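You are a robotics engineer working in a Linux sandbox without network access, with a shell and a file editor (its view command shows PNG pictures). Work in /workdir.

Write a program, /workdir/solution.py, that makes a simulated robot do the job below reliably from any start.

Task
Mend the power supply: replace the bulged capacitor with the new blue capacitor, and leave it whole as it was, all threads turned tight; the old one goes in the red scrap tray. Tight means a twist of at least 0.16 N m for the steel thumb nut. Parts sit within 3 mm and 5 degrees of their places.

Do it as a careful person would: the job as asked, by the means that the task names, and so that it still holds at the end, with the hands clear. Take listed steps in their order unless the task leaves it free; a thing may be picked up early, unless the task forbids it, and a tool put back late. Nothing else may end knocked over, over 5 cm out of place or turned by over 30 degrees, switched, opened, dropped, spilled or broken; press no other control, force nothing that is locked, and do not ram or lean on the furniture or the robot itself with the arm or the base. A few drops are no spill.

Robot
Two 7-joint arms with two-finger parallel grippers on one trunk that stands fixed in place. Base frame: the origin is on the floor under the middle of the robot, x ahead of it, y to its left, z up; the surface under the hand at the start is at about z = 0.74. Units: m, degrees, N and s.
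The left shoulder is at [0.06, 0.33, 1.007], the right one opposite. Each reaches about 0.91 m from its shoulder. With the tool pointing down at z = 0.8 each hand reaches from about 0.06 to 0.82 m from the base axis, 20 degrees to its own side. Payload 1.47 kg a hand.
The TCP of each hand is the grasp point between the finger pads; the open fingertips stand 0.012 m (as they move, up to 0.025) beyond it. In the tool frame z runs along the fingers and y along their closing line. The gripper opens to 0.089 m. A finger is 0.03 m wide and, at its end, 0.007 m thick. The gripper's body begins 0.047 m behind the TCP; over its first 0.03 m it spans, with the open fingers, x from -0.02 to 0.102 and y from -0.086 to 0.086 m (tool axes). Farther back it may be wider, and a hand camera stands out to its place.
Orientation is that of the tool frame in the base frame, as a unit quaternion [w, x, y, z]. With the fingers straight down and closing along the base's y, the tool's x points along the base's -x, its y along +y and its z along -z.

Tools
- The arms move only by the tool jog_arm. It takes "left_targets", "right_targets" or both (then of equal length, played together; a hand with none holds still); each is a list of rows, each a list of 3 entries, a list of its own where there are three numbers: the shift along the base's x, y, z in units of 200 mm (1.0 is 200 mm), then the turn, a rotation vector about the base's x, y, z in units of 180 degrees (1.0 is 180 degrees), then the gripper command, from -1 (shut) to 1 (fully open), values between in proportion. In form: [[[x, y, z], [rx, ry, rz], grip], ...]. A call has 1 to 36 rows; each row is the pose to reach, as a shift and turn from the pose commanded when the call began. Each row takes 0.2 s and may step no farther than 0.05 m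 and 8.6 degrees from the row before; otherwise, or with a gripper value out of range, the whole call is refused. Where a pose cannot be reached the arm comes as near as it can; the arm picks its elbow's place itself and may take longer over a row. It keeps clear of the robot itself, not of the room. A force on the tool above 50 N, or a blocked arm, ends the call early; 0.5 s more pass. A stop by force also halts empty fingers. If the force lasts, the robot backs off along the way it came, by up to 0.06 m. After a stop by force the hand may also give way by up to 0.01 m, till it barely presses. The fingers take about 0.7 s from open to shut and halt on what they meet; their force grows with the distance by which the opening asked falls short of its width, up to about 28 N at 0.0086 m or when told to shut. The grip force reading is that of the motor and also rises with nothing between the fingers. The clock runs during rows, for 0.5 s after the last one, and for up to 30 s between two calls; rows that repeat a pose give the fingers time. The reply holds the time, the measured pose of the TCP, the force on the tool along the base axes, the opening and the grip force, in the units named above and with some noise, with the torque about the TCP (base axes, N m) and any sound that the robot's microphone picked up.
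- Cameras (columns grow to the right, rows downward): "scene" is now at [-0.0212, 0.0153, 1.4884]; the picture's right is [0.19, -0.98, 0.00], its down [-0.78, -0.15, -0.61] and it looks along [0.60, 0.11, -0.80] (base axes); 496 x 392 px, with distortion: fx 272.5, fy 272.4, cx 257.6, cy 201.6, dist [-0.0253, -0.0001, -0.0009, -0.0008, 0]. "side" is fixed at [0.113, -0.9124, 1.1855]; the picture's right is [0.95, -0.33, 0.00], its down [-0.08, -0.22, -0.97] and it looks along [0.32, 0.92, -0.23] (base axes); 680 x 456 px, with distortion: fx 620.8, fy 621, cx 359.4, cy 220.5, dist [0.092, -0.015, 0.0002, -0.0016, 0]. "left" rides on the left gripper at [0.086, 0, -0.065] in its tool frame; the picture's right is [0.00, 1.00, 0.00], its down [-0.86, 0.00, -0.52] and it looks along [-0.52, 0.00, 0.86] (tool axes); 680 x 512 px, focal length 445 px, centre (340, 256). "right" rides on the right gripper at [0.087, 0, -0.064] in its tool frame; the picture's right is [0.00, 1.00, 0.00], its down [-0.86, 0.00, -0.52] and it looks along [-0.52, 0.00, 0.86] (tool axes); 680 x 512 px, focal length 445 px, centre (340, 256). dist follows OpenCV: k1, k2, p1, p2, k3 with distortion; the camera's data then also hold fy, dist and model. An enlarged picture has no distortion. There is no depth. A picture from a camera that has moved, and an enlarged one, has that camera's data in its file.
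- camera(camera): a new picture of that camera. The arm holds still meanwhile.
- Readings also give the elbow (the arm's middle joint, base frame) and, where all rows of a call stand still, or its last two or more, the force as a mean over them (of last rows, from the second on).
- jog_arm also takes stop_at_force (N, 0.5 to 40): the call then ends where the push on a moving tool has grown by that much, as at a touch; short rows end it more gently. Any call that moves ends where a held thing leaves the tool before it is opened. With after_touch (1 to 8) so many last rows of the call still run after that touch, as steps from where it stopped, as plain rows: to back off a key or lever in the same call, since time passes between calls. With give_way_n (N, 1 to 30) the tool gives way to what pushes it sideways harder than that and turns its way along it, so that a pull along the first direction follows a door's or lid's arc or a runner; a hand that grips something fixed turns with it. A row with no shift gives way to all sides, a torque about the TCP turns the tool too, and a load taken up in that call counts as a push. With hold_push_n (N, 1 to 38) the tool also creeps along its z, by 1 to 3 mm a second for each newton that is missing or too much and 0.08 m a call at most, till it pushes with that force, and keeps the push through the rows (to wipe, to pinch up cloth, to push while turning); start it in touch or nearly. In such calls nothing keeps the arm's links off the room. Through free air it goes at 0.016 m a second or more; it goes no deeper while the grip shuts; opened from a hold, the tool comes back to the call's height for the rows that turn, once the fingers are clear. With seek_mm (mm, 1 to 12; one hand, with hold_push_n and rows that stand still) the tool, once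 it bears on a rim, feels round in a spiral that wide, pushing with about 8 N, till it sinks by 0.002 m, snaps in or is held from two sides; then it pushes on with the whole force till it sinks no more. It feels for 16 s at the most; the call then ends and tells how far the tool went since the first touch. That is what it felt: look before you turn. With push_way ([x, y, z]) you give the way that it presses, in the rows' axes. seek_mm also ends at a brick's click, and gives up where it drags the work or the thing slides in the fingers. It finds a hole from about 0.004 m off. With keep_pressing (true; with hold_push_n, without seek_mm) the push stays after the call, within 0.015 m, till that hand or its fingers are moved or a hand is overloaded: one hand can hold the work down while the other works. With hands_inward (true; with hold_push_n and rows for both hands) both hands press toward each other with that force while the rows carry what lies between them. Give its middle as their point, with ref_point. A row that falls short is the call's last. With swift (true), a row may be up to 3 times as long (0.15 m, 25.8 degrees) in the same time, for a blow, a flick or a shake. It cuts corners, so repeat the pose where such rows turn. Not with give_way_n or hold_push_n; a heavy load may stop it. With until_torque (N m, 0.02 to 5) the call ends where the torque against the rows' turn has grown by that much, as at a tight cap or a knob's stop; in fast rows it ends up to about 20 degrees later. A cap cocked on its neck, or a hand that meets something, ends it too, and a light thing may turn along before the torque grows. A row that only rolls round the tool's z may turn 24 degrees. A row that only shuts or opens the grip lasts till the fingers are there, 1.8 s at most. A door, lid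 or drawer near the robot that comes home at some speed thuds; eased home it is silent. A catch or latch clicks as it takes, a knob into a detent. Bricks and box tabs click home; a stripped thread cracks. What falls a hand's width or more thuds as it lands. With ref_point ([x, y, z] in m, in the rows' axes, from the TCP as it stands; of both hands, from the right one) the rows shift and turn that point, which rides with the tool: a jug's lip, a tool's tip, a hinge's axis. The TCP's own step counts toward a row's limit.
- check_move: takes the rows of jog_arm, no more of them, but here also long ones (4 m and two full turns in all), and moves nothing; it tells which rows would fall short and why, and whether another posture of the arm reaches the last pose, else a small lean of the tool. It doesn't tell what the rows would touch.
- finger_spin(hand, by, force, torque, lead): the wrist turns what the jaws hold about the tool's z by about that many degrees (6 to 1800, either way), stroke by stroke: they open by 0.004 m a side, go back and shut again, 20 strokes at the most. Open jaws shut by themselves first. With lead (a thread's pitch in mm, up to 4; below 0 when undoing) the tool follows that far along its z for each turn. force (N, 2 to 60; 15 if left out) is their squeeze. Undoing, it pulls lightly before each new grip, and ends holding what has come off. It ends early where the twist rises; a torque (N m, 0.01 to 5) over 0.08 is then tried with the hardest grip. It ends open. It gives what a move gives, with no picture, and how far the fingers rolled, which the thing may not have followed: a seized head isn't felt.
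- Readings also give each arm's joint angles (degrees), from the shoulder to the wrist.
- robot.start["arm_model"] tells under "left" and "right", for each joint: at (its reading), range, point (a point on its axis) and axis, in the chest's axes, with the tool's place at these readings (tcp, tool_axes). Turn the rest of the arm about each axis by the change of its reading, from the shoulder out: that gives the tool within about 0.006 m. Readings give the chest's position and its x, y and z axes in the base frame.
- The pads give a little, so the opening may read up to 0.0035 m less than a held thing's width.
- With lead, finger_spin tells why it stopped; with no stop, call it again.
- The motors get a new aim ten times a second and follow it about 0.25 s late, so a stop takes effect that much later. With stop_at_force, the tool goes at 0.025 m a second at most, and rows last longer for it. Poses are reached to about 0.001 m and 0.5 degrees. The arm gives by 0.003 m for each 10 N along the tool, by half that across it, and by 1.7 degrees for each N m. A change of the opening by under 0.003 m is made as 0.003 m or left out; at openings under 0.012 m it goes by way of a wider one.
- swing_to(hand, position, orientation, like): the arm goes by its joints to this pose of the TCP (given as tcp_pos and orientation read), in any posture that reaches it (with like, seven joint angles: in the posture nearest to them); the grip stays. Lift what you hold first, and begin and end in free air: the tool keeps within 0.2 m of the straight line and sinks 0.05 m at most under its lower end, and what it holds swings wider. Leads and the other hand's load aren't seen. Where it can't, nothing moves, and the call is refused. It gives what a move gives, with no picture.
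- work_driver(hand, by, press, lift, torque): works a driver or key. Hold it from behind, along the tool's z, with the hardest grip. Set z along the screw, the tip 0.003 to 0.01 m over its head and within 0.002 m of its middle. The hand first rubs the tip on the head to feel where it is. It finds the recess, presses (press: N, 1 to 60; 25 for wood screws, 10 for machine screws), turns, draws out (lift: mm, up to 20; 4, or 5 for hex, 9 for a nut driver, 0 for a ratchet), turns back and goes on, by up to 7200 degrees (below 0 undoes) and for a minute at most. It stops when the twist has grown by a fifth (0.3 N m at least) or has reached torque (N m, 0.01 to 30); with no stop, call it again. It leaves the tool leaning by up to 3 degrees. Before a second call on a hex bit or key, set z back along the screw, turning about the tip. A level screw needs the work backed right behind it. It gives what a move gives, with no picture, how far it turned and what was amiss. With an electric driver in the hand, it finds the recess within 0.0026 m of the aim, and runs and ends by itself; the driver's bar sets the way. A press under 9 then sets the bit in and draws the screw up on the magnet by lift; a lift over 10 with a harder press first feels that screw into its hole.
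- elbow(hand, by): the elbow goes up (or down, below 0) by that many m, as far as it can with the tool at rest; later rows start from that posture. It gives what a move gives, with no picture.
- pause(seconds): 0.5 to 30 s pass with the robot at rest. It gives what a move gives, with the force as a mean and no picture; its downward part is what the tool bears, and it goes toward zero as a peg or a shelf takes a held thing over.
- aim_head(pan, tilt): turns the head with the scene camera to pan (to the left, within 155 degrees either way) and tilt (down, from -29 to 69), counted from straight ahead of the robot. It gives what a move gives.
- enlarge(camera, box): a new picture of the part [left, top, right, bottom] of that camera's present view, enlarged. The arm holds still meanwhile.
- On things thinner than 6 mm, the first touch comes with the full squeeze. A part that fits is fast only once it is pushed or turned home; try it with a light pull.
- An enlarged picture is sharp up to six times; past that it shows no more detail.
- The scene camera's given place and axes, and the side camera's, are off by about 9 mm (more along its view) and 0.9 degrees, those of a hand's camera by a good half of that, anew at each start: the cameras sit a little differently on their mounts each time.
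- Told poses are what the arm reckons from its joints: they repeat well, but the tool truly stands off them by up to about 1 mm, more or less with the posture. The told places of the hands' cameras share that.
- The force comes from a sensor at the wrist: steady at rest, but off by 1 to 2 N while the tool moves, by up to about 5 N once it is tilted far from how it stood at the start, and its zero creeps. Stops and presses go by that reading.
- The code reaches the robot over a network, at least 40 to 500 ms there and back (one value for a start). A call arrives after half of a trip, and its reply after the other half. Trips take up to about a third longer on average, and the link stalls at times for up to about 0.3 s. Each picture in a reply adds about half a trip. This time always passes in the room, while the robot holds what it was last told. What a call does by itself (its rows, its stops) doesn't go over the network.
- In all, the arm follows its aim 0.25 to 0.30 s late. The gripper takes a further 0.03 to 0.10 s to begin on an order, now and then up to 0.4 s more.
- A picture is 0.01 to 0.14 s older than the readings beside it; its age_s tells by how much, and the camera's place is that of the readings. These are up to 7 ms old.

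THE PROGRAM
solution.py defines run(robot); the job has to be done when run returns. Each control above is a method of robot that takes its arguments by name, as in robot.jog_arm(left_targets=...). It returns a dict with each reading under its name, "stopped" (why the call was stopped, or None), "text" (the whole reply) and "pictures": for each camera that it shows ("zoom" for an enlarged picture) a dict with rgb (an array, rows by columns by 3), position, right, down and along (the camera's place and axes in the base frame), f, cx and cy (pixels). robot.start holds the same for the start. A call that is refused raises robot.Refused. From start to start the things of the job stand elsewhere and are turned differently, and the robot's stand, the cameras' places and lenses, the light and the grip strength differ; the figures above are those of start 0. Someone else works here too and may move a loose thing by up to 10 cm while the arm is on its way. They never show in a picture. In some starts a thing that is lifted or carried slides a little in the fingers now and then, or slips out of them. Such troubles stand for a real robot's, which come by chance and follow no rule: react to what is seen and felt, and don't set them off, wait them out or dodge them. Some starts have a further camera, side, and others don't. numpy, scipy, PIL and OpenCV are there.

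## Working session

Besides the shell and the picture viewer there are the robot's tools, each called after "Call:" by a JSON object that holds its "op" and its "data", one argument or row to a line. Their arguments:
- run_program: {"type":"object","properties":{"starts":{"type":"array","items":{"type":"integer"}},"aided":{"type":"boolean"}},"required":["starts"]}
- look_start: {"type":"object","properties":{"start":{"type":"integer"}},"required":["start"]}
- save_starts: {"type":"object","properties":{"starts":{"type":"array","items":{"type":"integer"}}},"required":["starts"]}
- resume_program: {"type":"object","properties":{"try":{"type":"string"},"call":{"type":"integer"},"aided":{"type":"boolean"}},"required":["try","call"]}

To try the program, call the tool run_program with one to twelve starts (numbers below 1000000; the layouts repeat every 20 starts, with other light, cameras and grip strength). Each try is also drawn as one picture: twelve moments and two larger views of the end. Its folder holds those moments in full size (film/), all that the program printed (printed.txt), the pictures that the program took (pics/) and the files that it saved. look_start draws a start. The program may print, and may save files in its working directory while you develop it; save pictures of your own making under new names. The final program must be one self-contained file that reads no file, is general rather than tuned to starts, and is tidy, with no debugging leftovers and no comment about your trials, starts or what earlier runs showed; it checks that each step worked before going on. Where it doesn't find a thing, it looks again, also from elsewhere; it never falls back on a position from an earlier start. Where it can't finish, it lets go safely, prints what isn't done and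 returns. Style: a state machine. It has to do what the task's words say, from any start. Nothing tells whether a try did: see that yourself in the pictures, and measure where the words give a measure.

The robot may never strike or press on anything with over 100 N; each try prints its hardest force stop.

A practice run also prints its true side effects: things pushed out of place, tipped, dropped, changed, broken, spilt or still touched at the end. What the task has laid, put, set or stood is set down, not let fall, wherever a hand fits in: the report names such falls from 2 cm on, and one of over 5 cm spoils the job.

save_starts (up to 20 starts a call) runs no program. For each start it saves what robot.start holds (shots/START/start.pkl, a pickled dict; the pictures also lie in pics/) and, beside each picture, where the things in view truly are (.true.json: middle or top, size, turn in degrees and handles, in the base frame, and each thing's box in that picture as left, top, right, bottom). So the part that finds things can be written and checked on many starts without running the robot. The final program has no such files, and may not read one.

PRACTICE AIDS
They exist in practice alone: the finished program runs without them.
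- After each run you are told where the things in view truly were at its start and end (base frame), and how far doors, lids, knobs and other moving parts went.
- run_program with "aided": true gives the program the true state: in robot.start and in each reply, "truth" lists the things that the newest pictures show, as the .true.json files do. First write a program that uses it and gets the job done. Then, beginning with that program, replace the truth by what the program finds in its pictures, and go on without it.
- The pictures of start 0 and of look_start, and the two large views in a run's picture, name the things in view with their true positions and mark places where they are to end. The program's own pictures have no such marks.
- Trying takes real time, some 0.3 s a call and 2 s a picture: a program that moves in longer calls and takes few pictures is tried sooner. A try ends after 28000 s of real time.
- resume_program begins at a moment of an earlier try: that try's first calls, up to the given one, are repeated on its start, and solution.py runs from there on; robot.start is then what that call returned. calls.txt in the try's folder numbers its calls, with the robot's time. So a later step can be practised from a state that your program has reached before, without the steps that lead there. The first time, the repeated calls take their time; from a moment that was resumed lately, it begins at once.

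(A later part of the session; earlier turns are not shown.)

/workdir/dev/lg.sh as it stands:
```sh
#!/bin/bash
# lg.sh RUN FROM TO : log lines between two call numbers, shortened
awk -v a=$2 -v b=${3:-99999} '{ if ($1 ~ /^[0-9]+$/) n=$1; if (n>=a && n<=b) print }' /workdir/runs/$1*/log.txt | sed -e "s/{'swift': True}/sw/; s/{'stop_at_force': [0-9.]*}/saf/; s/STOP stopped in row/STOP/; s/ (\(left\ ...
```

```bash
cd /workdir && W=220 dev/lg.sh 033_start6 120 200 | cut -c1-230
```

```text
 120 camera 'left'
 fit BAR pic120 r=0.01 [0.5458 0.1154 0.8449] d=[ 0.6 -0.9 0.9] yaw=-89.97 sup=0.79 seen=0.61 tint=1.00 OK 0.2s
 121 t=353.4 l n=12 d=[ 0.9 -9.3 -72.9] r=0.1 saf p=[0.5461 0.0943 0.8557] y=90.0 l=[ 0. -0.3] F=[-0.1, -0.2, 0.1] Tz=0.02 w=0.0416 g=0.0 J7=-57 
 122 t=354.6 l n=1 d=[0. 0. 0.] r=0.0 p=[0.545 0.0938 0.8556] y=90.0 l=[ 0. -0.2] F=[-3.0, -0.6, 0.2] Tz=0.02 w=0.0276 g=27.9 J7=-57 
 123 t=356.7 l n=7 d=[ 0. 0. 30.] r=0.0 p=[0.5464 0.0949 0.8858] y=90.0 l=[ 0. -0.2] F=[-0.3, -0.2, -0.9] Tz=0.01 w=0.0276 g=28.1 J7=-58 
== park clamp bar (call 123, t=357)
 124 t=361.1 l n=18 d=[-143.8 160.4 -97.5] r=75.1 {'swift': False} p=[0.4021 0.2546 0.7881] y=164.9 l=[ 0.3 -0. ] F=[-0.1, -0.1, -0.6] Tz=0.02 w=0.0276 g=27.5 J7=-2 
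 125 t=364.9 l n=21 d=[ 0. 0.1 -33. ] r=0.0 saf p=[0.4026 0.2551 0.7649] y=164.9 l=[0.4 0.1] F=[-0.5, -0.1, 0.1] Tz=0.02 w=0.0276 g=27.5 J7=-1 STOP 15
 126 t=366.0 l n=1 d=[0. 0. 0.] r=0.0 p=[0.4026 0.2551 0.7649] y=164.9 l=[0.4 0.1] F=[-0.1, -0.3, -0.1] Tz=0.02 w=0.0328 g=0.1 J7=-1 
 127 t=367.1 l n=1 d=[0. 0. 0.] r=0.0 p=[0.4026 0.2551 0.7649] y=164.9 l=[0.4 0.1] F=[-0.2, -0.3, 0.0] Tz=0.02 w=0.0421 g=0.1 J7=-1 
 128 t=368.8 l n=5 d=[ 0. -0.2 65. ] r=0.0 p=[0.4016 0.2546 0.8298] y=164.9 l=[ 0.3 -0. ] F=[-0.5, -0.2, -0.3] Tz=0.01 w=0.0421 g=0.0 J7=-4 
== find_old bulged capacitor (call 128, t=369)
 129 t=371.0 l n=7 d=[ 143.2 -133.4 83.2] r=74.8 sw p=[0.5455 0.1208 0.9129] y=90.3 l=[0.2 0. ] F=[-0.4, -0.3, -0.2] Tz=0.02 w=0.0889 g=0.2 J7=-63 
 130 camera 'left'
== unplug bulged capacitor (call 130, t=371)
 131 t=372.7 l n=1 d=[ -0.1 -4.8 -25. ] r=0.1 sw p=[0.5455 0.1165 0.8884] y=90.2 l=[-0. 0.3] F=[-0.4, 0.0, -0.1] Tz=0.01 w=0.0408 g=0.1 J7=-62 
 132 t=376.6 l n=11 d=[ -0.1 -0.1 -50.1] r=0.1 saf p=[0.545 0.1164 0.8378] y=90.2 l=[-0. 0.3] F=[-0.1, -0.2, 0.1] Tz=0.02 w=0.0408 g=0.0 J7=-61 
 133 t=377.9 l n=1 d=[0. 0. 0.] r=0.0 p=[0.5447 0.1164 0.8382] y=90.2 l=[0.1 0.4] F=[-1.6, -0.3, 0.7] Tz=0.01 w=0.0268 g=28.2 J7=-61 
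 134 t=381.2 l n=13 d=[ 0. 0. 25.] r=0.0 p=[0.5449 0.1164 0.8632] y=90.2 l=[-0.1 0.1] F=[0.0, -0.3, -0.7] Tz=0.02 w=0.0268 g=27.9 J7=-62 heard: pop
== scrap_old bulged capacitor (call 134, t=381)
 135 t=386.2 l n=21 d=[-208.8 37.5 -19.8] r=10.1 {'swift': False} p=[0.3363 0.154 0.8434] y=80.3 l=[0.1 0.4] F=[-0.1, -0.5, 0.2] Tz=0.0 w=0.0268 g=28.0 J7=-74 
 136 camera 'left'
 fit TRAY pic136 r=0.02 [0.3366 0.1534 0.768 ] d=[ 0.3 -0.3 0. ] yaw=-106.43 sup=0.52 seen=0.73 tint=0.96 no 0.1s
 fit TRAY pic136 r=0.13 [0.3366 0.1534 0.768 ] d=[ 0.3 -0.3 0. ] yaw=-106.44 sup=0.47 seen=0.73 tint=0.96 no 0.9s
== park bulged capacitor (call 136, t=386)
 137 t=389.3 l n=3 d=[ 45.2 31.7 -24. ] r=10.1 {'swift': False} p=[0.3812 0.1856 0.8192] y=90.2 l=[-0. 0.2] F=[-0.2, -0.4, -0.4] Tz=0.02 w=0.0268 g=28.0 J7=-68 
 138 t=390.8 l n=21 d=[ 0.1 -0. -33. ] r=0.1 saf p=[0.3812 0.1854 0.8128] y=90.2 l=[-0. 0.2] F=[-0.5, 0.0, 1.2] Tz=0.02 w=0.0268 g=27.9 J7=-68 STOP 3
 139 t=392.1 l n=21 d=[ 0.3 0.1 -26.6] r=0.3 saf p=[0.3822 0.1849 0.8128] y=90.2 l=[-0.1 0.6] F=[-0.4, 0.0, 0.9] Tz=0.03 w=0.0268 g=27.6 J7=-68 STOP 3
 140 t=393.6 l n=1 d=[0. 0. 0.] r=0.0 p=[0.3823 0.1857 0.813 ] y=90.2 l=[0.2 0.6] F=[-0.3, -0.2, -0.1] Tz=0.01 w=0.0328 g=0.1 J7=-68 
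 141 t=394.7 l n=1 d=[0. 0. 0.] r=0.0 p=[0.3822 0.1857 0.813 ] y=90.2 l=[0.2 0.6] F=[-0.4, -0.2, 0.0] Tz=0.01 w=0.0408 g=0.2 J7=-68 
 142 t=396.4 l n=5 d=[ 0.3 0. 65. ] r=0.0 p=[0.3824 0.1862 0.8782] y=90.2 l=[0.2 0.6] F=[-0.1, -0.4, -0.3] Tz=0.02 w=0.0408 g=0.0 J7=-70 
== search scrap tray (call 142, t=396)
 143 t=397.9 l n=4 d=[-57. -66.4 131.9] r=17.7 sw p=[0.3253 0.1194 1.0092] y=72.8 l=[ 0. -0.] F=[-0.3, -0.3, -0.7] Tz=0.02 w=0.0884 g=0.1 J7=-77 
 144 camera 'left'
 145 t=400.9 l n=9 d=[ 4.4 320.6 67.3] r=129.6 sw p=[0.3297 0.4401 1.0772] y=-157.7 l=[-0.2 -0.2] F=[0.0, -0.8, 0.3] Tz=0.01 w=0.0889 g=0.1 J7=-3 
 146 t=405.8 r n=16 d=[ 24.6 625. -67. ] r=82.4 sw p=[0.3548 0.1849 1.0095] y=-119.8 l=[ 0.1 -0.1] F=[0.1, -0.2, 0.4] Tz=0.0 w=0.0889 g=0.0 J7=6 
 147 camera 'right'
 fit COVER pic144 r=0.01 [0.4195 0.0468 0.8 ] d=[ 0.2 -1.2 0. ] yaw=-104.79 sup=0.95 seen=0.47 tint=0.83 OK 0.2s
 fit BAR pic144 r=0.01 [0.3824 0.2615 0.746 ] d=[1. 1.1 0. ] yaw=-15.53 sup=0.77 seen=1.00 tint=1.00 OK 0.2s
 fit OLD_CAP pic144 r=0.01 [0.3799 0.1832 0.794 ] d=[-1.6 -2.2 0. ] yaw=-179.87 sup=0.46 seen=1.00 tint=1.00 no 0.1s
 fit LYING_OLD_CAP pic144 r=0.07 [0.3275 0.2067 0.7535] d=[-54. 21.2 0. ] yaw=-107.35 sup=0.67 seen=1.00 tint=1.00 OK 0.6s
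 fit NUT pic147 r=0.01 [ 0.3692 -0.2201 0.754 ] d=[-0.7 7. 0. ] yaw=-119.87 sup=0.33 seen=0.06 tint=1.00 no 0.1s
 fit LYING_NUT pic147 r=0.03 [ 0.358 -0.2192 0.7518] d=[-11.9 7.9 0. ] yaw=-91.37 sup=0.70 seen=0.26 tint=1.00 no 0.4s
 fit NUT pic147 r=0.01 [ 0.4268 -0.2325 0.754 ] d=[-5.6 -5.6 0. ] yaw=135.13 sup=0.00 seen=0.00 tint=1.00 no 0.0s
 fit LYING_NUT pic147 r=0.03 [ 0.4492 -0.2033 0.7518] d=[16.8 23.6 0. ] yaw=-30.66 sup=0.00 seen=0.00 tint=1.00 no 0.4s
 fit COVER pic147 r=0.01 [0.4191 0.0454 0.8 ] d=[-0.2 -2.7 0. ] yaw=-105.01 sup=0.94 seen=0.97 tint=1.00 OK 0.2s
 fit STRIP pic147 r=0.01 [ 0.4082 -0.1301 0.744 ] d=[ 1. -3.1 0. ] yaw=-30.59 sup=0.77 seen=0.66 tint=0.75 OK 0.2s
 fit BAR pic147 r=0.01 [0.3815 0.2558 0.746 ] d=[-0.9 -5.7 0. ] yaw=-19.12 sup=0.65 seen=0.50 tint=1.00 OK 0.1s
 fit OLD_CAP pic147 r=0.01 [0.3846 0.1942 0.794 ] d=[3.1 8.7 0. ] yaw=-179.87 sup=0.49 seen=1.00 tint=1.00 no 0.1s
 fit LYING_OLD_CAP pic147 r=0.07 [0.3267 0.2038 0.7535] d=[-54.8 18.3 0. ] yaw=-108.95 sup=0.66 seen=1.00 tint=1.00 OK 0.6s
 fit BLOCK pic147 r=0.01 [ 0.5501 -0.0913 0.758 ] d=[-0.9 -3.3 0. ] yaw=-89.74 sup=0.66 seen=0.21 tint=1.00 no 0.1s
 fit TRAY pic144 r=0.17 [0.337 0.1544 0.768 ] d=[0.7 0.7 0. ] yaw=-106.79 sup=0.88 seen=1.00 tint=0.88 OK 0.9s
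 fit TRAY pic147 r=0.17 [0.3344 0.153 0.768 ] d=[-1.8 -0.7 0. ] yaw=-106.94 sup=0.94 seen=1.00 tint=0.81 OK 0.9s
== fetch bulged capacitor (call 147, t=406)
 148 t=412.6 r n=4 d=[ 27.3 0.5 -151. ] r=0.1 sw p=[0.3819 0.1846 0.8588] y=-119.7 l=[ 0.1 -0.1] F=[0.1, -0.5, 0.1] Tz=0.01 w=0.0411 g=0.0 J7=6 
 149 camera 'right'
 fit OLD_CAP pic149 r=0.02 [0.3884 0.2028 0.794 ] d=[ 6.9 17.3 0. ] yaw=-179.87 sup=0.34 seen=1.00 tint=1.00 no 0.1s
 fit LYING_OLD_CAP pic149 r=0.07 [0.3817 0.1965 0.7535] d=[ 0.2 11. 0. ] yaw=169.09 sup=0.44 seen=1.00 tint=0.73 no 0.7s
 fit OLD_CAP pic149 r=0.13 [0.3384 0.273 0.794 ] d=[-43.1 87.6 0. ] yaw=-179.87 sup=0.27 seen=0.96 tint=1.00 no 1.0s
 fit LYING_OLD_CAP pic149 r=0.18 [0.3105 0.2185 0.7535] d=[-71. 33.1 0. ] yaw=163.09 sup=0.46 seen=0.94 tint=0.54 no 0.9s
== search bulged capacitor (call 149, t=413)
 150 t=420.5 r n=17 d=[ -51.8 -625.3 218.1] r=82.3 sw p=[ 0.3301 -0.4395 1.0772] y=157.9 l=[-0.2 -0.2] F=[0.0, -0.5, 0.2] Tz=0.0 w=0.0411 g=0.0 J7=10 
 151 t=423.6 l n=8 d=[ 84.6 -269.3 -67.1] r=46.4 sw p=[0.4149 0.1716 1.0093] y=155.8 l=[-0.2 0.2] F=[-0.1, -0.5, -0.1] Tz=0.02 w=0.0889 g=0.1 J7=-9 
 152 camera 'left'
 153 t=426.5 l n=6 d=[-18.2 47.4 0.2] r=90.0 sw p=[0.3961 0.218 1.0099] y=-114.2 l=[-0. -0.2] F=[0.0, -0.6, -0.3] Tz=0.01 w=0.0889 g=0.0 J7=67 
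 154 elbow {'hand': 'left', 'by': 0.2}
 155 camera 'left'
 fit COVER pic152 r=0.01 [0.4202 0.0475 0.8 ] d=[1.1 2.2 0. ] yaw=-104.55 sup=0.84 seen=0.50 tint=0.89 OK 0.3s
 fit BAR pic152 r=0.01 [0.3829 0.262 0.746 ] d=[0.5 0.5 0. ] yaw=-15.49 sup=0.73 seen=1.00 tint=1.00 OK 0.2s
 fit TRAY pic152 r=0.01 [0.3358 0.1536 0.768 ] d=[1.4 0.6 0. ] yaw=-106.58 sup=0.85 seen=1.00 tint=0.84 OK 0.1s
 fit NUT pic155 r=0.01 [ 0.3717 -0.2202 0.754 ] d=[1.7 6.8 0. ] yaw=-119.87 sup=0.97 seen=1.00 tint=1.00 OK 0.1s
 fit NUT pic155 r=0.01 [ 0.4242 -0.2329 0.754 ] d=[-8.2 -5.9 0. ] yaw=135.13 sup=0.33 seen=0.06 tint=1.00 no 0.1s
 fit LYING_NUT pic155 r=0.03 [ 0.4001 -0.2311 0.7518] d=[-32.4 -4.1 0. ] yaw=34.19 sup=0.30 seen=1.00 tint=1.00 no 0.4s
 fit COVER pic155 r=0.01 [0.4195 0.0483 0.8 ] d=[-0.7 0.8 0. ] yaw=-104.77 sup=0.77 seen=1.00 tint=1.00 OK 0.2s
 fit STRIP pic155 r=0.01 [ 0.4095 -0.1233 0.744 ] d=[1.3 6.8 0. ] yaw=-29.89 sup=0.91 seen=0.46 tint=0.67 OK 0.2s
 fit BAR pic155 r=0.01 [0.3824 0.2626 0.746 ] d=[-0.5 0.6 0. ] yaw=-15.48 sup=0.87 seen=1.00 tint=1.00 OK 0.2s
 fit NEW_CAP pic155 r=0.01 [ 0.6112 -0.0734 0.794 ] d=[-20.9 3. 0. ] yaw=120.13 sup=0.40 seen=0.16 tint=1.00 no 0.1s
 fit LYING_NEW_CAP pic155 r=0.07 [ 0.5979 -0.1111 0.7535] d=[-34.2 -34.6 0. ] yaw=28.82 sup=0.58 seen=0.28 tint=0.00 no 0.7s
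 fit TRAY pic155 r=0.01 [0.3349 0.1557 0.768 ] d=[-1. 2.1 0. ] yaw=-106.62 sup=0.87 seen=1.00 tint=0.88 OK 0.1s
 fit BLOCK pic155 r=0.01 [ 0.5498 -0.086 0.758 ] d=[-1.2 2. 0. ] yaw=-90.70 sup=0.90 seen=0.44 tint=0.86 OK 0.1s
 fit OLD_CAP pic152 r=0.17 [0.3513 0.197 0.794 ] d=[-30.2 11.6 0. ] yaw=-179.87 sup=0.55 seen=1.00 tint=1.00 no 0.8s
 fit LYING_OLD_CAP pic152 r=0.22 [0.3251 0.2054 0.7535] d=[-56.4 19.9 0. ] yaw=-106.85 sup=0.81 seen=1.00 tint=0.90 OK 1.1s
 fit OLD_CAP pic152 r=0.12 [0.4643 0.1349 0.854 ] d=[44.8 86.6 0. ] yaw=-104.77 sup=0.40 seen=0.96 tint=1.00 no 0.5s
 fit LYING_OLD_CAP pic152 r=0.18 [0.4025 0.0746 0.8135] d=[-17. 26.2 0. ] yaw=83.53 sup=0.36 seen=1.00 tint=0.00 no 0.9s
 fit OLD_CAP pic155 r=0.17 [0.3812 0.1882 0.794 ] d=[-0.3 2.8 0. ] yaw=-179.87 sup=0.49 seen=1.00 tint=1.00 no 0.7s
 fit LYING_OLD_CAP pic155 r=0.22 [0.3253 0.2042 0.7535] d=[-56.2 18.8 0. ] yaw=-106.96 sup=0.83 seen=1.00 tint=1.00 OK 1.1s
 fit OLD_CAP pic155 r=0.12 [0.3963 0.0271 0.854 ] d=[-23.1 -21.3 0. ] yaw=-104.77 sup=0.26 seen=1.00 tint=1.00 no 0.3s
 fit LYING_OLD_CAP pic155 r=0.18 [ 0.3901 -0.0203 0.8135] d=[-29.3 -68.7 0. ] yaw=60.33 sup=0.45 seen=1.00 tint=0.51 no 0.8s
== fetch bulged capacitor (call 155, t=428)
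 156 t=439.2 l n=6 d=[ -48.8 -19.9 -175.5] r=82.4 sw p=[0.3475 0.1984 0.8338] y=163.4 l=[-0.1 0.1] F=[-0.3, -0.3, -0.3] Tz=0.03 w=0.0411 g=0.1 J7=5 
 157 camera 'left'
 fit LYING_OLD_CAP pic157 r=0.02 [0.3264 0.2041 0.7575] d=[-0.5 -0.4 0. ] yaw=-106.61 sup=0.72 seen=1.00 tint=0.78 OK 0.1s
 fit OLD_CAP pic157 r=0.07 [0.3921 0.1896 0.798 ] d=[ 65.2 -15. 0. ] yaw=-106.62 sup=0.37 seen=1.00 tint=1.00 no 0.5s
 fit BAR pic157 r=0.01 [0.381 0.2622 0.746 ] d=[-1.4 -0.4 0. ] yaw=-15.59 sup=0.00 seen=0.00 tint=1.00 no 0.2s
 fit TRAY pic157 r=0.01 [0.3355 0.1537 0.768 ] d=[ 0.6 -2. 0. ] yaw=-106.71 sup=0.86 seen=0.77 tint=0.80 OK 0.1s
 158 t=444.9 l n=12 d=[ -0.5 -0.4 -70.4] r=0.0 saf p=[0.347 0.1974 0.7677] y=163.3 l=[-0.1 0.1] F=[-0.4, -0.4, -0.1] Tz=0.03 w=0.0411 g=0.0 J7=7 STOP 11
 159 t=445.8 l n=1 d=[0. 0. 1.5] r=0.0 p=[0.3468 0.1974 0.7692] y=163.3 l=[-0.1 0.1] F=[-0.3, -0.5, -0.1] Tz=0.03 w=0.0411 g=0.0 J7=7 
 160 t=446.9 l n=1 d=[0. 0. 0.] r=0.0 p=[0.3468 0.1975 0.7692] y=163.3 l=[0.1 0.1] F=[-0.2, -0.2, -0.1] Tz=0.03 w=0.0291 g=27.9 J7=7 
PRINT fetch: the left jaws stand at 29 mm, not at 27
== recover bulged capacitor (call 160, t=447)
 161 t=448.0 l n=1 d=[0. 0. 0.] r=0.0 p=[0.3468 0.1975 0.7693] y=163.3 l=[0. 0.1] F=[-0.1, -0.4, -0.1] Tz=0.02 w=0.0411 g=0.0 J7=7 
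 162 t=449.3 l n=3 d=[ 0. 0. 40.] r=0.0 p=[0.3467 0.1977 0.8093] y=163.3 l=[ 0. -0.] F=[-0.6, -0.8, -0.5] Tz=0.02 w=0.0411 g=0.0 J7=6 
== fetch bulged capacitor (call 162, t=449)
 163 t=450.4 l n=2 d=[ 6.9 -1.5 25.3] r=0.1 sw p=[0.3538 0.1964 0.8341] y=163.3 l=[0.1 0.1] F=[0.0, -0.3, -0.3] Tz=0.02 w=0.0411 g=0.0 J7=6 
 164 camera 'left'
 fit LYING_OLD_CAP pic164 r=0.02 [0.3253 0.2005 0.7575] d=[-1.1 -3.6 0. ] yaw=-106.44 sup=0.78 seen=1.00 tint=0.78 OK 0.1s
 fit BAR pic164 r=0.01 [0.3773 0.2635 0.746 ] d=[-5.1 0.9 0. ] yaw=-15.50 sup=0.00 seen=0.00 tint=1.00 no 0.2s
 fit TRAY pic164 r=0.01 [0.3342 0.1491 0.768 ] d=[-1.3 -4.6 0. ] yaw=-106.65 sup=0.86 seen=0.74 tint=0.79 OK 0.1s
 165 t=455.7 l n=12 d=[ -1.1 -3.6 -70.4] r=0.2 saf p=[0.3527 0.1922 0.7677] y=163.3 l=[0. 0.1] F=[0.0, -0.3, 0.0] Tz=0.03 w=0.0411 g=0.2 J7=8 STOP 11
 166 t=456.6 l n=1 d=[0. 0. 1.5] r=0.0 p=[0.3528 0.1922 0.7691] y=163.3 l=[0. 0.1] F=[-0.1, -0.5, -0.2] Tz=0.03 w=0.0411 g=0.1 J7=8 
 167 t=457.9 l n=1 d=[0. 0. 0.] r=0.0 p=[0.3527 0.1923 0.7691] y=163.8 l=[ 0.2 -0. ] F=[-0.2, -0.3, -0.2] Tz=0.03 w=0.0291 g=28.2 J7=9 
PRINT fetch: the left jaws stand at 29 mm, not at 27
== recover bulged capacitor (call 167, t=458)
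 168 t=458.9 l n=1 d=[0. 0. 0.] r=0.0 p=[0.3527 0.1923 0.7691] y=163.8 l=[ 0.2 -0. ] F=[-0.2, -0.6, -0.3] Tz=0.03 w=0.0411 g=0.1 J7=9 
 169 t=460.2 l n=3 d=[ 0. 0. 40.] r=0.0 p=[0.3523 0.1926 0.8092] y=163.8 l=[ 0.2 -0. ] F=[0.0, -0.4, -0.4] Tz=0.02 w=0.0411 g=0.1 J7=7 
== fetch bulged capacitor (call 169, t=460)
 170 t=461.4 l n=2 d=[-13.4 4.1 25.3] r=0.1 sw p=[0.3385 0.1969 0.834 ] y=163.8 l=[ 0.2 -0. ] F=[-0.5, -0.2, -0.5] Tz=0.02 w=0.0411 g=0.2 J7=7 
 171 camera 'left'
 fit LYING_OLD_CAP pic171 r=0.02 [0.3244 0.197 0.7575] d=[-0.9 -3.5 0. ] yaw=-106.09 sup=0.69 seen=1.00 tint=0.79 OK 0.1s
 fit OLD_CAP pic171 r=0.07 [0.3805 0.1844 0.798 ] d=[ 55.2 -16.1 0. ] yaw=-106.44 sup=0.39 seen=1.00 tint=1.00 no 0.5s
 fit BAR pic171 r=0.01 [0.3847 0.2618 0.746 ] d=[ 2.3 -0.8 0. ] yaw=-15.48 sup=0.00 seen=0.00 tint=1.00 no 0.2s
 fit TRAY pic171 r=0.01 [0.3338 0.1458 0.768 ] d=[-0.4 -3.3 0. ] yaw=-106.09 sup=0.81 seen=0.77 tint=0.81 OK 0.1s
 172 t=467.2 l n=12 d=[ 6. -5.5 -70.4] r=0.3 saf p=[0.3452 0.1911 0.7677] y=163.8 l=[ 0.2 -0. ] F=[-0.3, -0.2, 0.1] Tz=0.03 w=0.0411 g=0.0 J7=9 STOP 10
 173 t=468.1 l n=1 d=[0. 0. 1.5] r=0.0 p=[0.3452 0.1914 0.7693] y=163.8 l=[ 0.2 -0. ] F=[-0.2, -0.5, -0.2] Tz=0.03 w=0.0411 g=0.0 J7=9 
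 174 t=473.8 l n=1 d=[0. 0. 0.] r=0.0 p=[0.3452 0.1916 0.7695] y=163.8 l=[-0.1 -0.1] F=[0.0, -0.3, 0.2] Tz=0.02 w=0.0289 g=28.3 J7=8 
 175 t=475.1 l n=3 d=[ 0. 0. 20.] r=0.0 p=[0.3448 0.1914 0.7891] y=163.8 l=[-0.2 -0.1] F=[-0.3, -0.4, -1.7] Tz=0.01 w=0.0289 g=27.9 J7=7 
== scrap_old bulged capacitor (call 175, t=475)
 176 t=476.7 l n=4 d=[-16.3 -43.1 25.3] r=3.9 {'swift': False} p=[0.3291 0.1479 0.8145] y=160.0 l=[-0. -0.2] F=[-0.1, -0.3, -1.6] Tz=0.02 w=0.0289 g=27.6 J7=11 
 177 camera 'left'
 fit TRAY pic177 r=0.02 [0.3361 0.1629 0.768 ] d=[ 2.3 17. 0. ] yaw=-105.55 sup=0.17 seen=0.66 tint=0.34 no 0.1s
 fit TRAY pic177 r=0.13 [0.3011 0.1137 0.768 ] d=[-32.7 -32.2 0. ] yaw=-108.18 sup=0.34 seen=0.55 tint=0.75 no 0.9s
== park bulged capacitor (call 177, t=477)
 178 t=480.0 l n=4 d=[ 61. 44.8 -24. ] r=5.1 {'swift': False} p=[0.3899 0.1935 0.7905] y=165.3 l=[-0.2 0. ] F=[-0.5, -0.1, -1.4] Tz=-0.02 w=0.0289 g=29.0 J7=7 
 179 t=483.5 l n=21 d=[ 0. -0.1 -33. ] r=0.1 saf p=[0.3903 0.1923 0.7694] y=165.2 l=[-0.1 -0.1] F=[0.0, -0.7, -0.1] Tz=0.02 w=0.0289 g=28.0 J7=8 STOP 13
 180 t=484.6 l n=1 d=[0. 0. 0.] r=0.0 p=[0.3903 0.1923 0.7693] y=165.3 l=[-0.1 -0.1] F=[0.0, -0.4, -0.3] Tz=0.02 w=0.0341 g=0.1 J7=8 
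 181 t=485.6 l n=1 d=[0. 0. 0.] r=0.0 p=[0.3903 0.1923 0.7693] y=165.3 l=[-0.1 -0.1] F=[-0.1, -0.5, -0.3] Tz=0.02 w=0.0432 g=0.0 J7=8 
 182 t=487.3 l n=5 d=[-0.1 0.1 65. ] r=0.0 p=[0.3898 0.1927 0.8346] y=165.3 l=[-0.1 -0.2] F=[0.1, -0.6, -0.5] Tz=0.01 w=0.0432 g=0.2 J7=6 
== search scrap tray (call 182, t=487)
 183 t=489.1 l n=5 d=[-22.1 -58.4 175.5] r=4.2 sw p=[0.3678 0.1345 1.0099] y=161.2 l=[-0.2 -0.2] F=[0.2, -0.3, -0.4] Tz=0.0 w=0.0889 g=0.1 J7=9 
 184 camera 'left'
 185 t=491.2 l n=6 d=[-45.7 -22.5 0. ] r=90.1 sw p=[0.322 0.1116 1.0095] y=70.8 l=[-0.1 -0.1] F=[0.1, -0.5, -0.5] Tz=0.0 w=0.0889 g=0.1 J7=-70 
 186 camera 'left'
 fit COVER pic184 r=0.01 [0.4337 0.0457 0.8 ] d=[14.2 -2.6 0. ] yaw=-107.91 sup=0.92 seen=0.19 tint=0.52 no 0.3s
 fit BAR pic184 r=0.01 [0.383 0.2623 0.746 ] d=[ 0.6 -0.3 0. ] yaw=-15.52 sup=0.76 seen=1.00 tint=1.00 OK 0.2s
 fit LYING_OLD_CAP pic184 r=0.01 [0.369 0.202 0.7535] d=[0. 4.1 0. ] yaw=-108.67 sup=0.60 seen=1.00 tint=0.97 OK 0.1s
 fit OLD_CAP pic184 r=0.07 [0.4268 0.1795 0.794 ] d=[ 57.9 -18.4 0. ] yaw=-104.87 sup=0.44 seen=1.00 tint=1.00 no 0.3s
 fit COVER pic186 r=0.01 [0.4332 0.0455 0.8 ] d=[13.7 -2.8 0. ] yaw=-107.86 sup=0.87 seen=0.45 tint=0.83 OK 0.2s
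 fit BAR pic186 r=0.01 [0.3822 0.2618 0.746 ] d=[-0.8 -0.4 0. ] yaw=-15.48 sup=0.79 seen=1.00 tint=1.00 OK 0.2s
 fit LYING_OLD_CAP pic186 r=0.01 [0.3712 0.1993 0.7535] d=[2.2 1.4 0. ] yaw=-104.78 sup=0.72 seen=1.00 tint=1.00 OK 0.1s
 fit TRAY pic184 r=0.17 [0.3787 0.1432 0.768 ] d=[44.9 -2.6 0. ] yaw=-104.75 sup=0.82 seen=1.00 tint=0.88 OK 1.0s
 fit TRAY pic186 r=0.17 [0.3804 0.1442 0.768 ] d=[46.6 -1.6 0. ] yaw=-104.92 sup=0.93 seen=1.00 tint=0.92 OK 1.0s
== fetch bulged capacitor (call 186, t=491)
 187 t=496.8 l n=6 d=[ 69.9 82.1 -179.3] r=94.2 sw p=[0.3921 0.1941 0.8303] y=165.2 l=[0. 0.3] F=[0.1, -0.9, -0.5] Tz=0.0 w=0.0408 g=0.1 J7=6 
 188 camera 'left'
 fit LYING_OLD_CAP pic188 r=0.02 [0.3664 0.1983 0.7535] d=[-4.8 -1. 0. ] yaw=-105.19 sup=0.61 seen=1.00 tint=0.78 OK 0.1s
 fit OLD_CAP pic188 r=0.07 [0.4339 0.1799 0.794 ] d=[ 62.7 -19.4 0. ] yaw=-104.78 sup=0.36 seen=1.00 tint=1.00 no 0.5s
 fit LYING_OLD_CAP pic188 r=0.13 [0.3664 0.1983 0.7535] d=[-4.8 -1. 0. ] yaw=-105.18 sup=0.62 seen=1.00 tint=0.78 OK 0.8s
 fit OLD_CAP pic188 r=0.18 [0.4339 0.1799 0.794 ] d=[ 62.7 -19.4 0. ] yaw=-104.78 sup=0.36 seen=1.00 tint=1.00 no 2.1s
 fit BAR pic188 r=0.01 [0.3821 0.2623 0.746 ] d=[-0.2 0.5 0. ] yaw=-15.50 sup=0.68 seen=0.52 tint=1.00 OK 0.2s
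 fit TRAY pic188 r=0.01 [0.3791 0.1436 0.768 ] d=[-1.3 -0.7 0. ] yaw=-104.72 sup=0.86 seen=0.46 tint=0.80 OK 0.1s
 189 t=505.5 l n=11 d=[ -1.8 -2. -66.5] r=0.1 saf p=[0.39 0.1919 0.7679] y=164.9 l=[0. 0.1] F=[-0.2, -0.3, 0.5] Tz=0.02 w=0.0408 g=0.1 J7=9 STOP 10
 190 t=506.3 l n=1 d=[0. 0. 1.5] r=0.0 p=[0.3899 0.1919 0.7688] y=165.1 l=[0. 0.1] F=[0.0, -0.3, -0.4] Tz=0.01 w=0.0408 g=0.1 J7=8 
 191 t=507.4 l n=1 d=[0. 0. 0.] r=0.0 p=[0.3899 0.192 0.7688] y=164.9 l=[0.1 0.1] F=[-0.1, -0.5, -0.3] Tz=0.01 w=0.0291 g=27.9 J7=9 
PRINT fetch: the left jaws stand at 29 mm, not at 27
== recover bulged capacitor (call 191, t=507)
 192 t=508.5 l n=1 d=[0. 0. 0.] r=0.0 p=[0.3899 0.192 0.7688] y=164.9 l=[0.1 0.1] F=[-0.2, -0.5, -0.4] Tz=0.01 w=0.0411 g=0.1 J7=9 
 193 t=509.8 l n=3 d=[ 0. 0. 40.] r=0.0 p=[0.3901 0.1916 0.8097] y=164.9 l=[ 0.1 -0. ] F=[0.1, -0.5, -0.1] Tz=0.01 w=0.0411 g=0.0 J7=7 
== fetch bulged capacitor (call 193, t=510)
 194 t=510.9 l n=2 d=[-6.6 1.9 25.2] r=0.2 sw p=[0.3838 0.1937 0.8345] y=164.9 l=[ 0.1 -0. ] F=[-0.2, -0.5, -0.5] Tz=0.01 w=0.0411 g=0.0 J7=6 
 195 camera 'left'
 fit LYING_OLD_CAP pic195 r=0.02 [0.3692 0.1968 0.7575] d=[-0.2 -0.6 0. ] yaw=-104.80 sup=0.72 seen=1.00 tint=0.79 OK 0.1s
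 fit BAR pic195 r=0.01 [0.3821 0.2622 0.746 ] d=[-0.2 0.3 0. ] yaw=-15.50 sup=0.68 seen=0.52 tint=1.00 OK 0.2s
 fit TRAY pic195 r=0.01 [0.3785 0.1431 0.768 ] d=[-1.9 -1.1 0. ] yaw=-104.90 sup=0.85 seen=0.50 tint=0.81 OK 0.1s
 196 t=516.3 l n=12 d=[ -0.3 -0.6 -70.5] r=0.1 saf p=[0.3838 0.1932 0.7678] y=164.9 l=[0.1 0.1] F=[-0.1, -0.3, -0.2] Tz=0.02 w=0.0411 g=0.1 J7=9 STOP 11
 197 t=517.2 l n=1 d=[0. 0. 1.5] r=0.0 p=[0.3834 0.1932 0.7692] y=164.9 l=[0.1 0.1] F=[-0.1, -0.4, -0.4] Tz=0.01 w=0.0411 g=0.0 J7=9 
 198 t=522.1 l n=1 d=[0. 0. 0.] r=0.0 p=[0.3834 0.1934 0.7691] y=164.9 l=[-0.3 -0.2] F=[0.2, -0.3, -0.3] Tz=0.02 w=0.0291 g=28.0 J7=8 
PRINT fetch: the left jaws stand at 29 mm, not at 27
== recover bulged capacitor (call 198, t=522)
 199 t=523.1 l n=1 d=[0. 0. 0.] r=0.0 p=[0.3834 0.1934 0.7691] y=164.9 l=[-0.3 -0.2] F=[-0.1, -0.5, -0.4] Tz=0.02 w=0.0411 g=0.2 J7=8 
 200 t=524.4 l n=3 d=[ 0. 0. 40.] r=0.0 p=[0.383 0.1934 0.8097] y=164.9 l=[-0.3 -0.2] F=[-0.2, -0.6, -0.2] Tz=0.01 w=0.0411 g=0.0 J7=6 
== fetch bulged capacitor (call 200, t=524)
```

View /workdir/runs/033_start6/film.png

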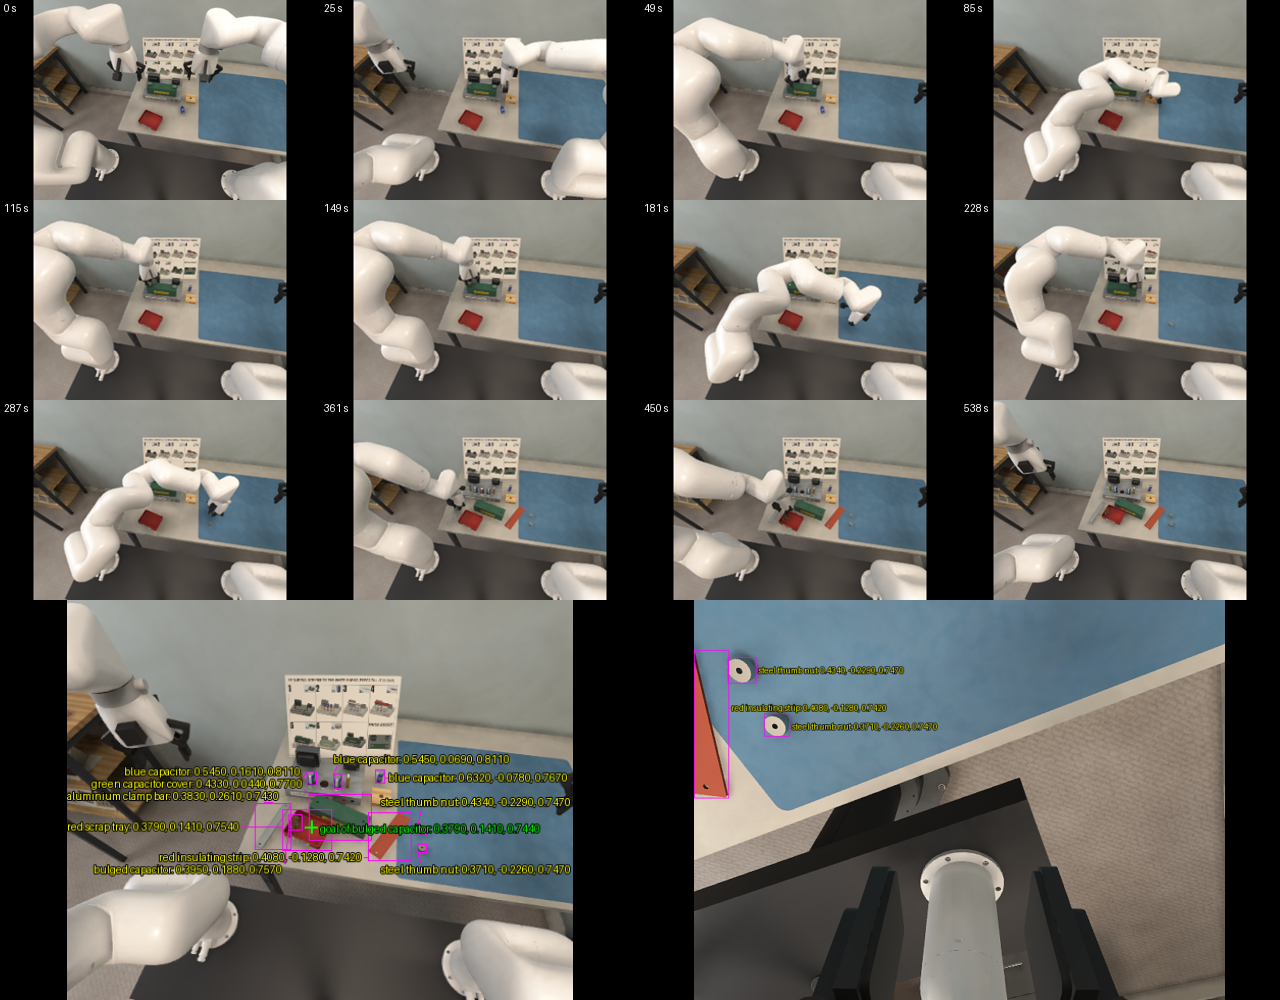

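```bash
cd /workdir && python3 dev/fits.py runs/033_start6 136 157 177 188; cat dev/fits.py | head -40
```

```text
# fits.py RUN [call ...] : draw the logged fits on their pictures -> dev/v.png
exec(open('/workdir/dev/off.py').read())
run=sys.argv[1]; want=[int(a) for a in sys.argv[2:] if a.isdigit()]; crop='crop' in sys.argv
F=[]
with open(f'{run}/fits.pkl','rb') as f:
    while True:
        try: F.append(pickle.load(f))
        except EOFError: break
off=0
first=[l for l in open(f'{run}/log.txt') if l.startswith('  ') and l.split()[0].isdigit()][0]; off=int(first.split()[0])-1
ims=[]
for n,c,p,r in pics(run):
    n+=off
    if want and n not in want: continue
    pic=mkpic(c,p,r); fs=[f for f in F if f[0]==n]
    if fs: pic.eye,pic.axes=fs[-1][2],fs[-1][3]
    items=[(globals()[f[1]],Pose(f[4],f[5])) for f in fs]
    t=f'{n} '+' '.join(f'{f[1]}:{f[6]:.2f}' for f in fs)
    if crop and fs: ims.append(draw(pic,items[-1:],(fs[-1][4],110),2,t))
    else: ims.append(draw(pic,items,None,1 if len(want)!=1 else 1.6,t))
sheet(ims,min(len(ims),4 if crop else 2 if len(ims)<=4 else 3))
```

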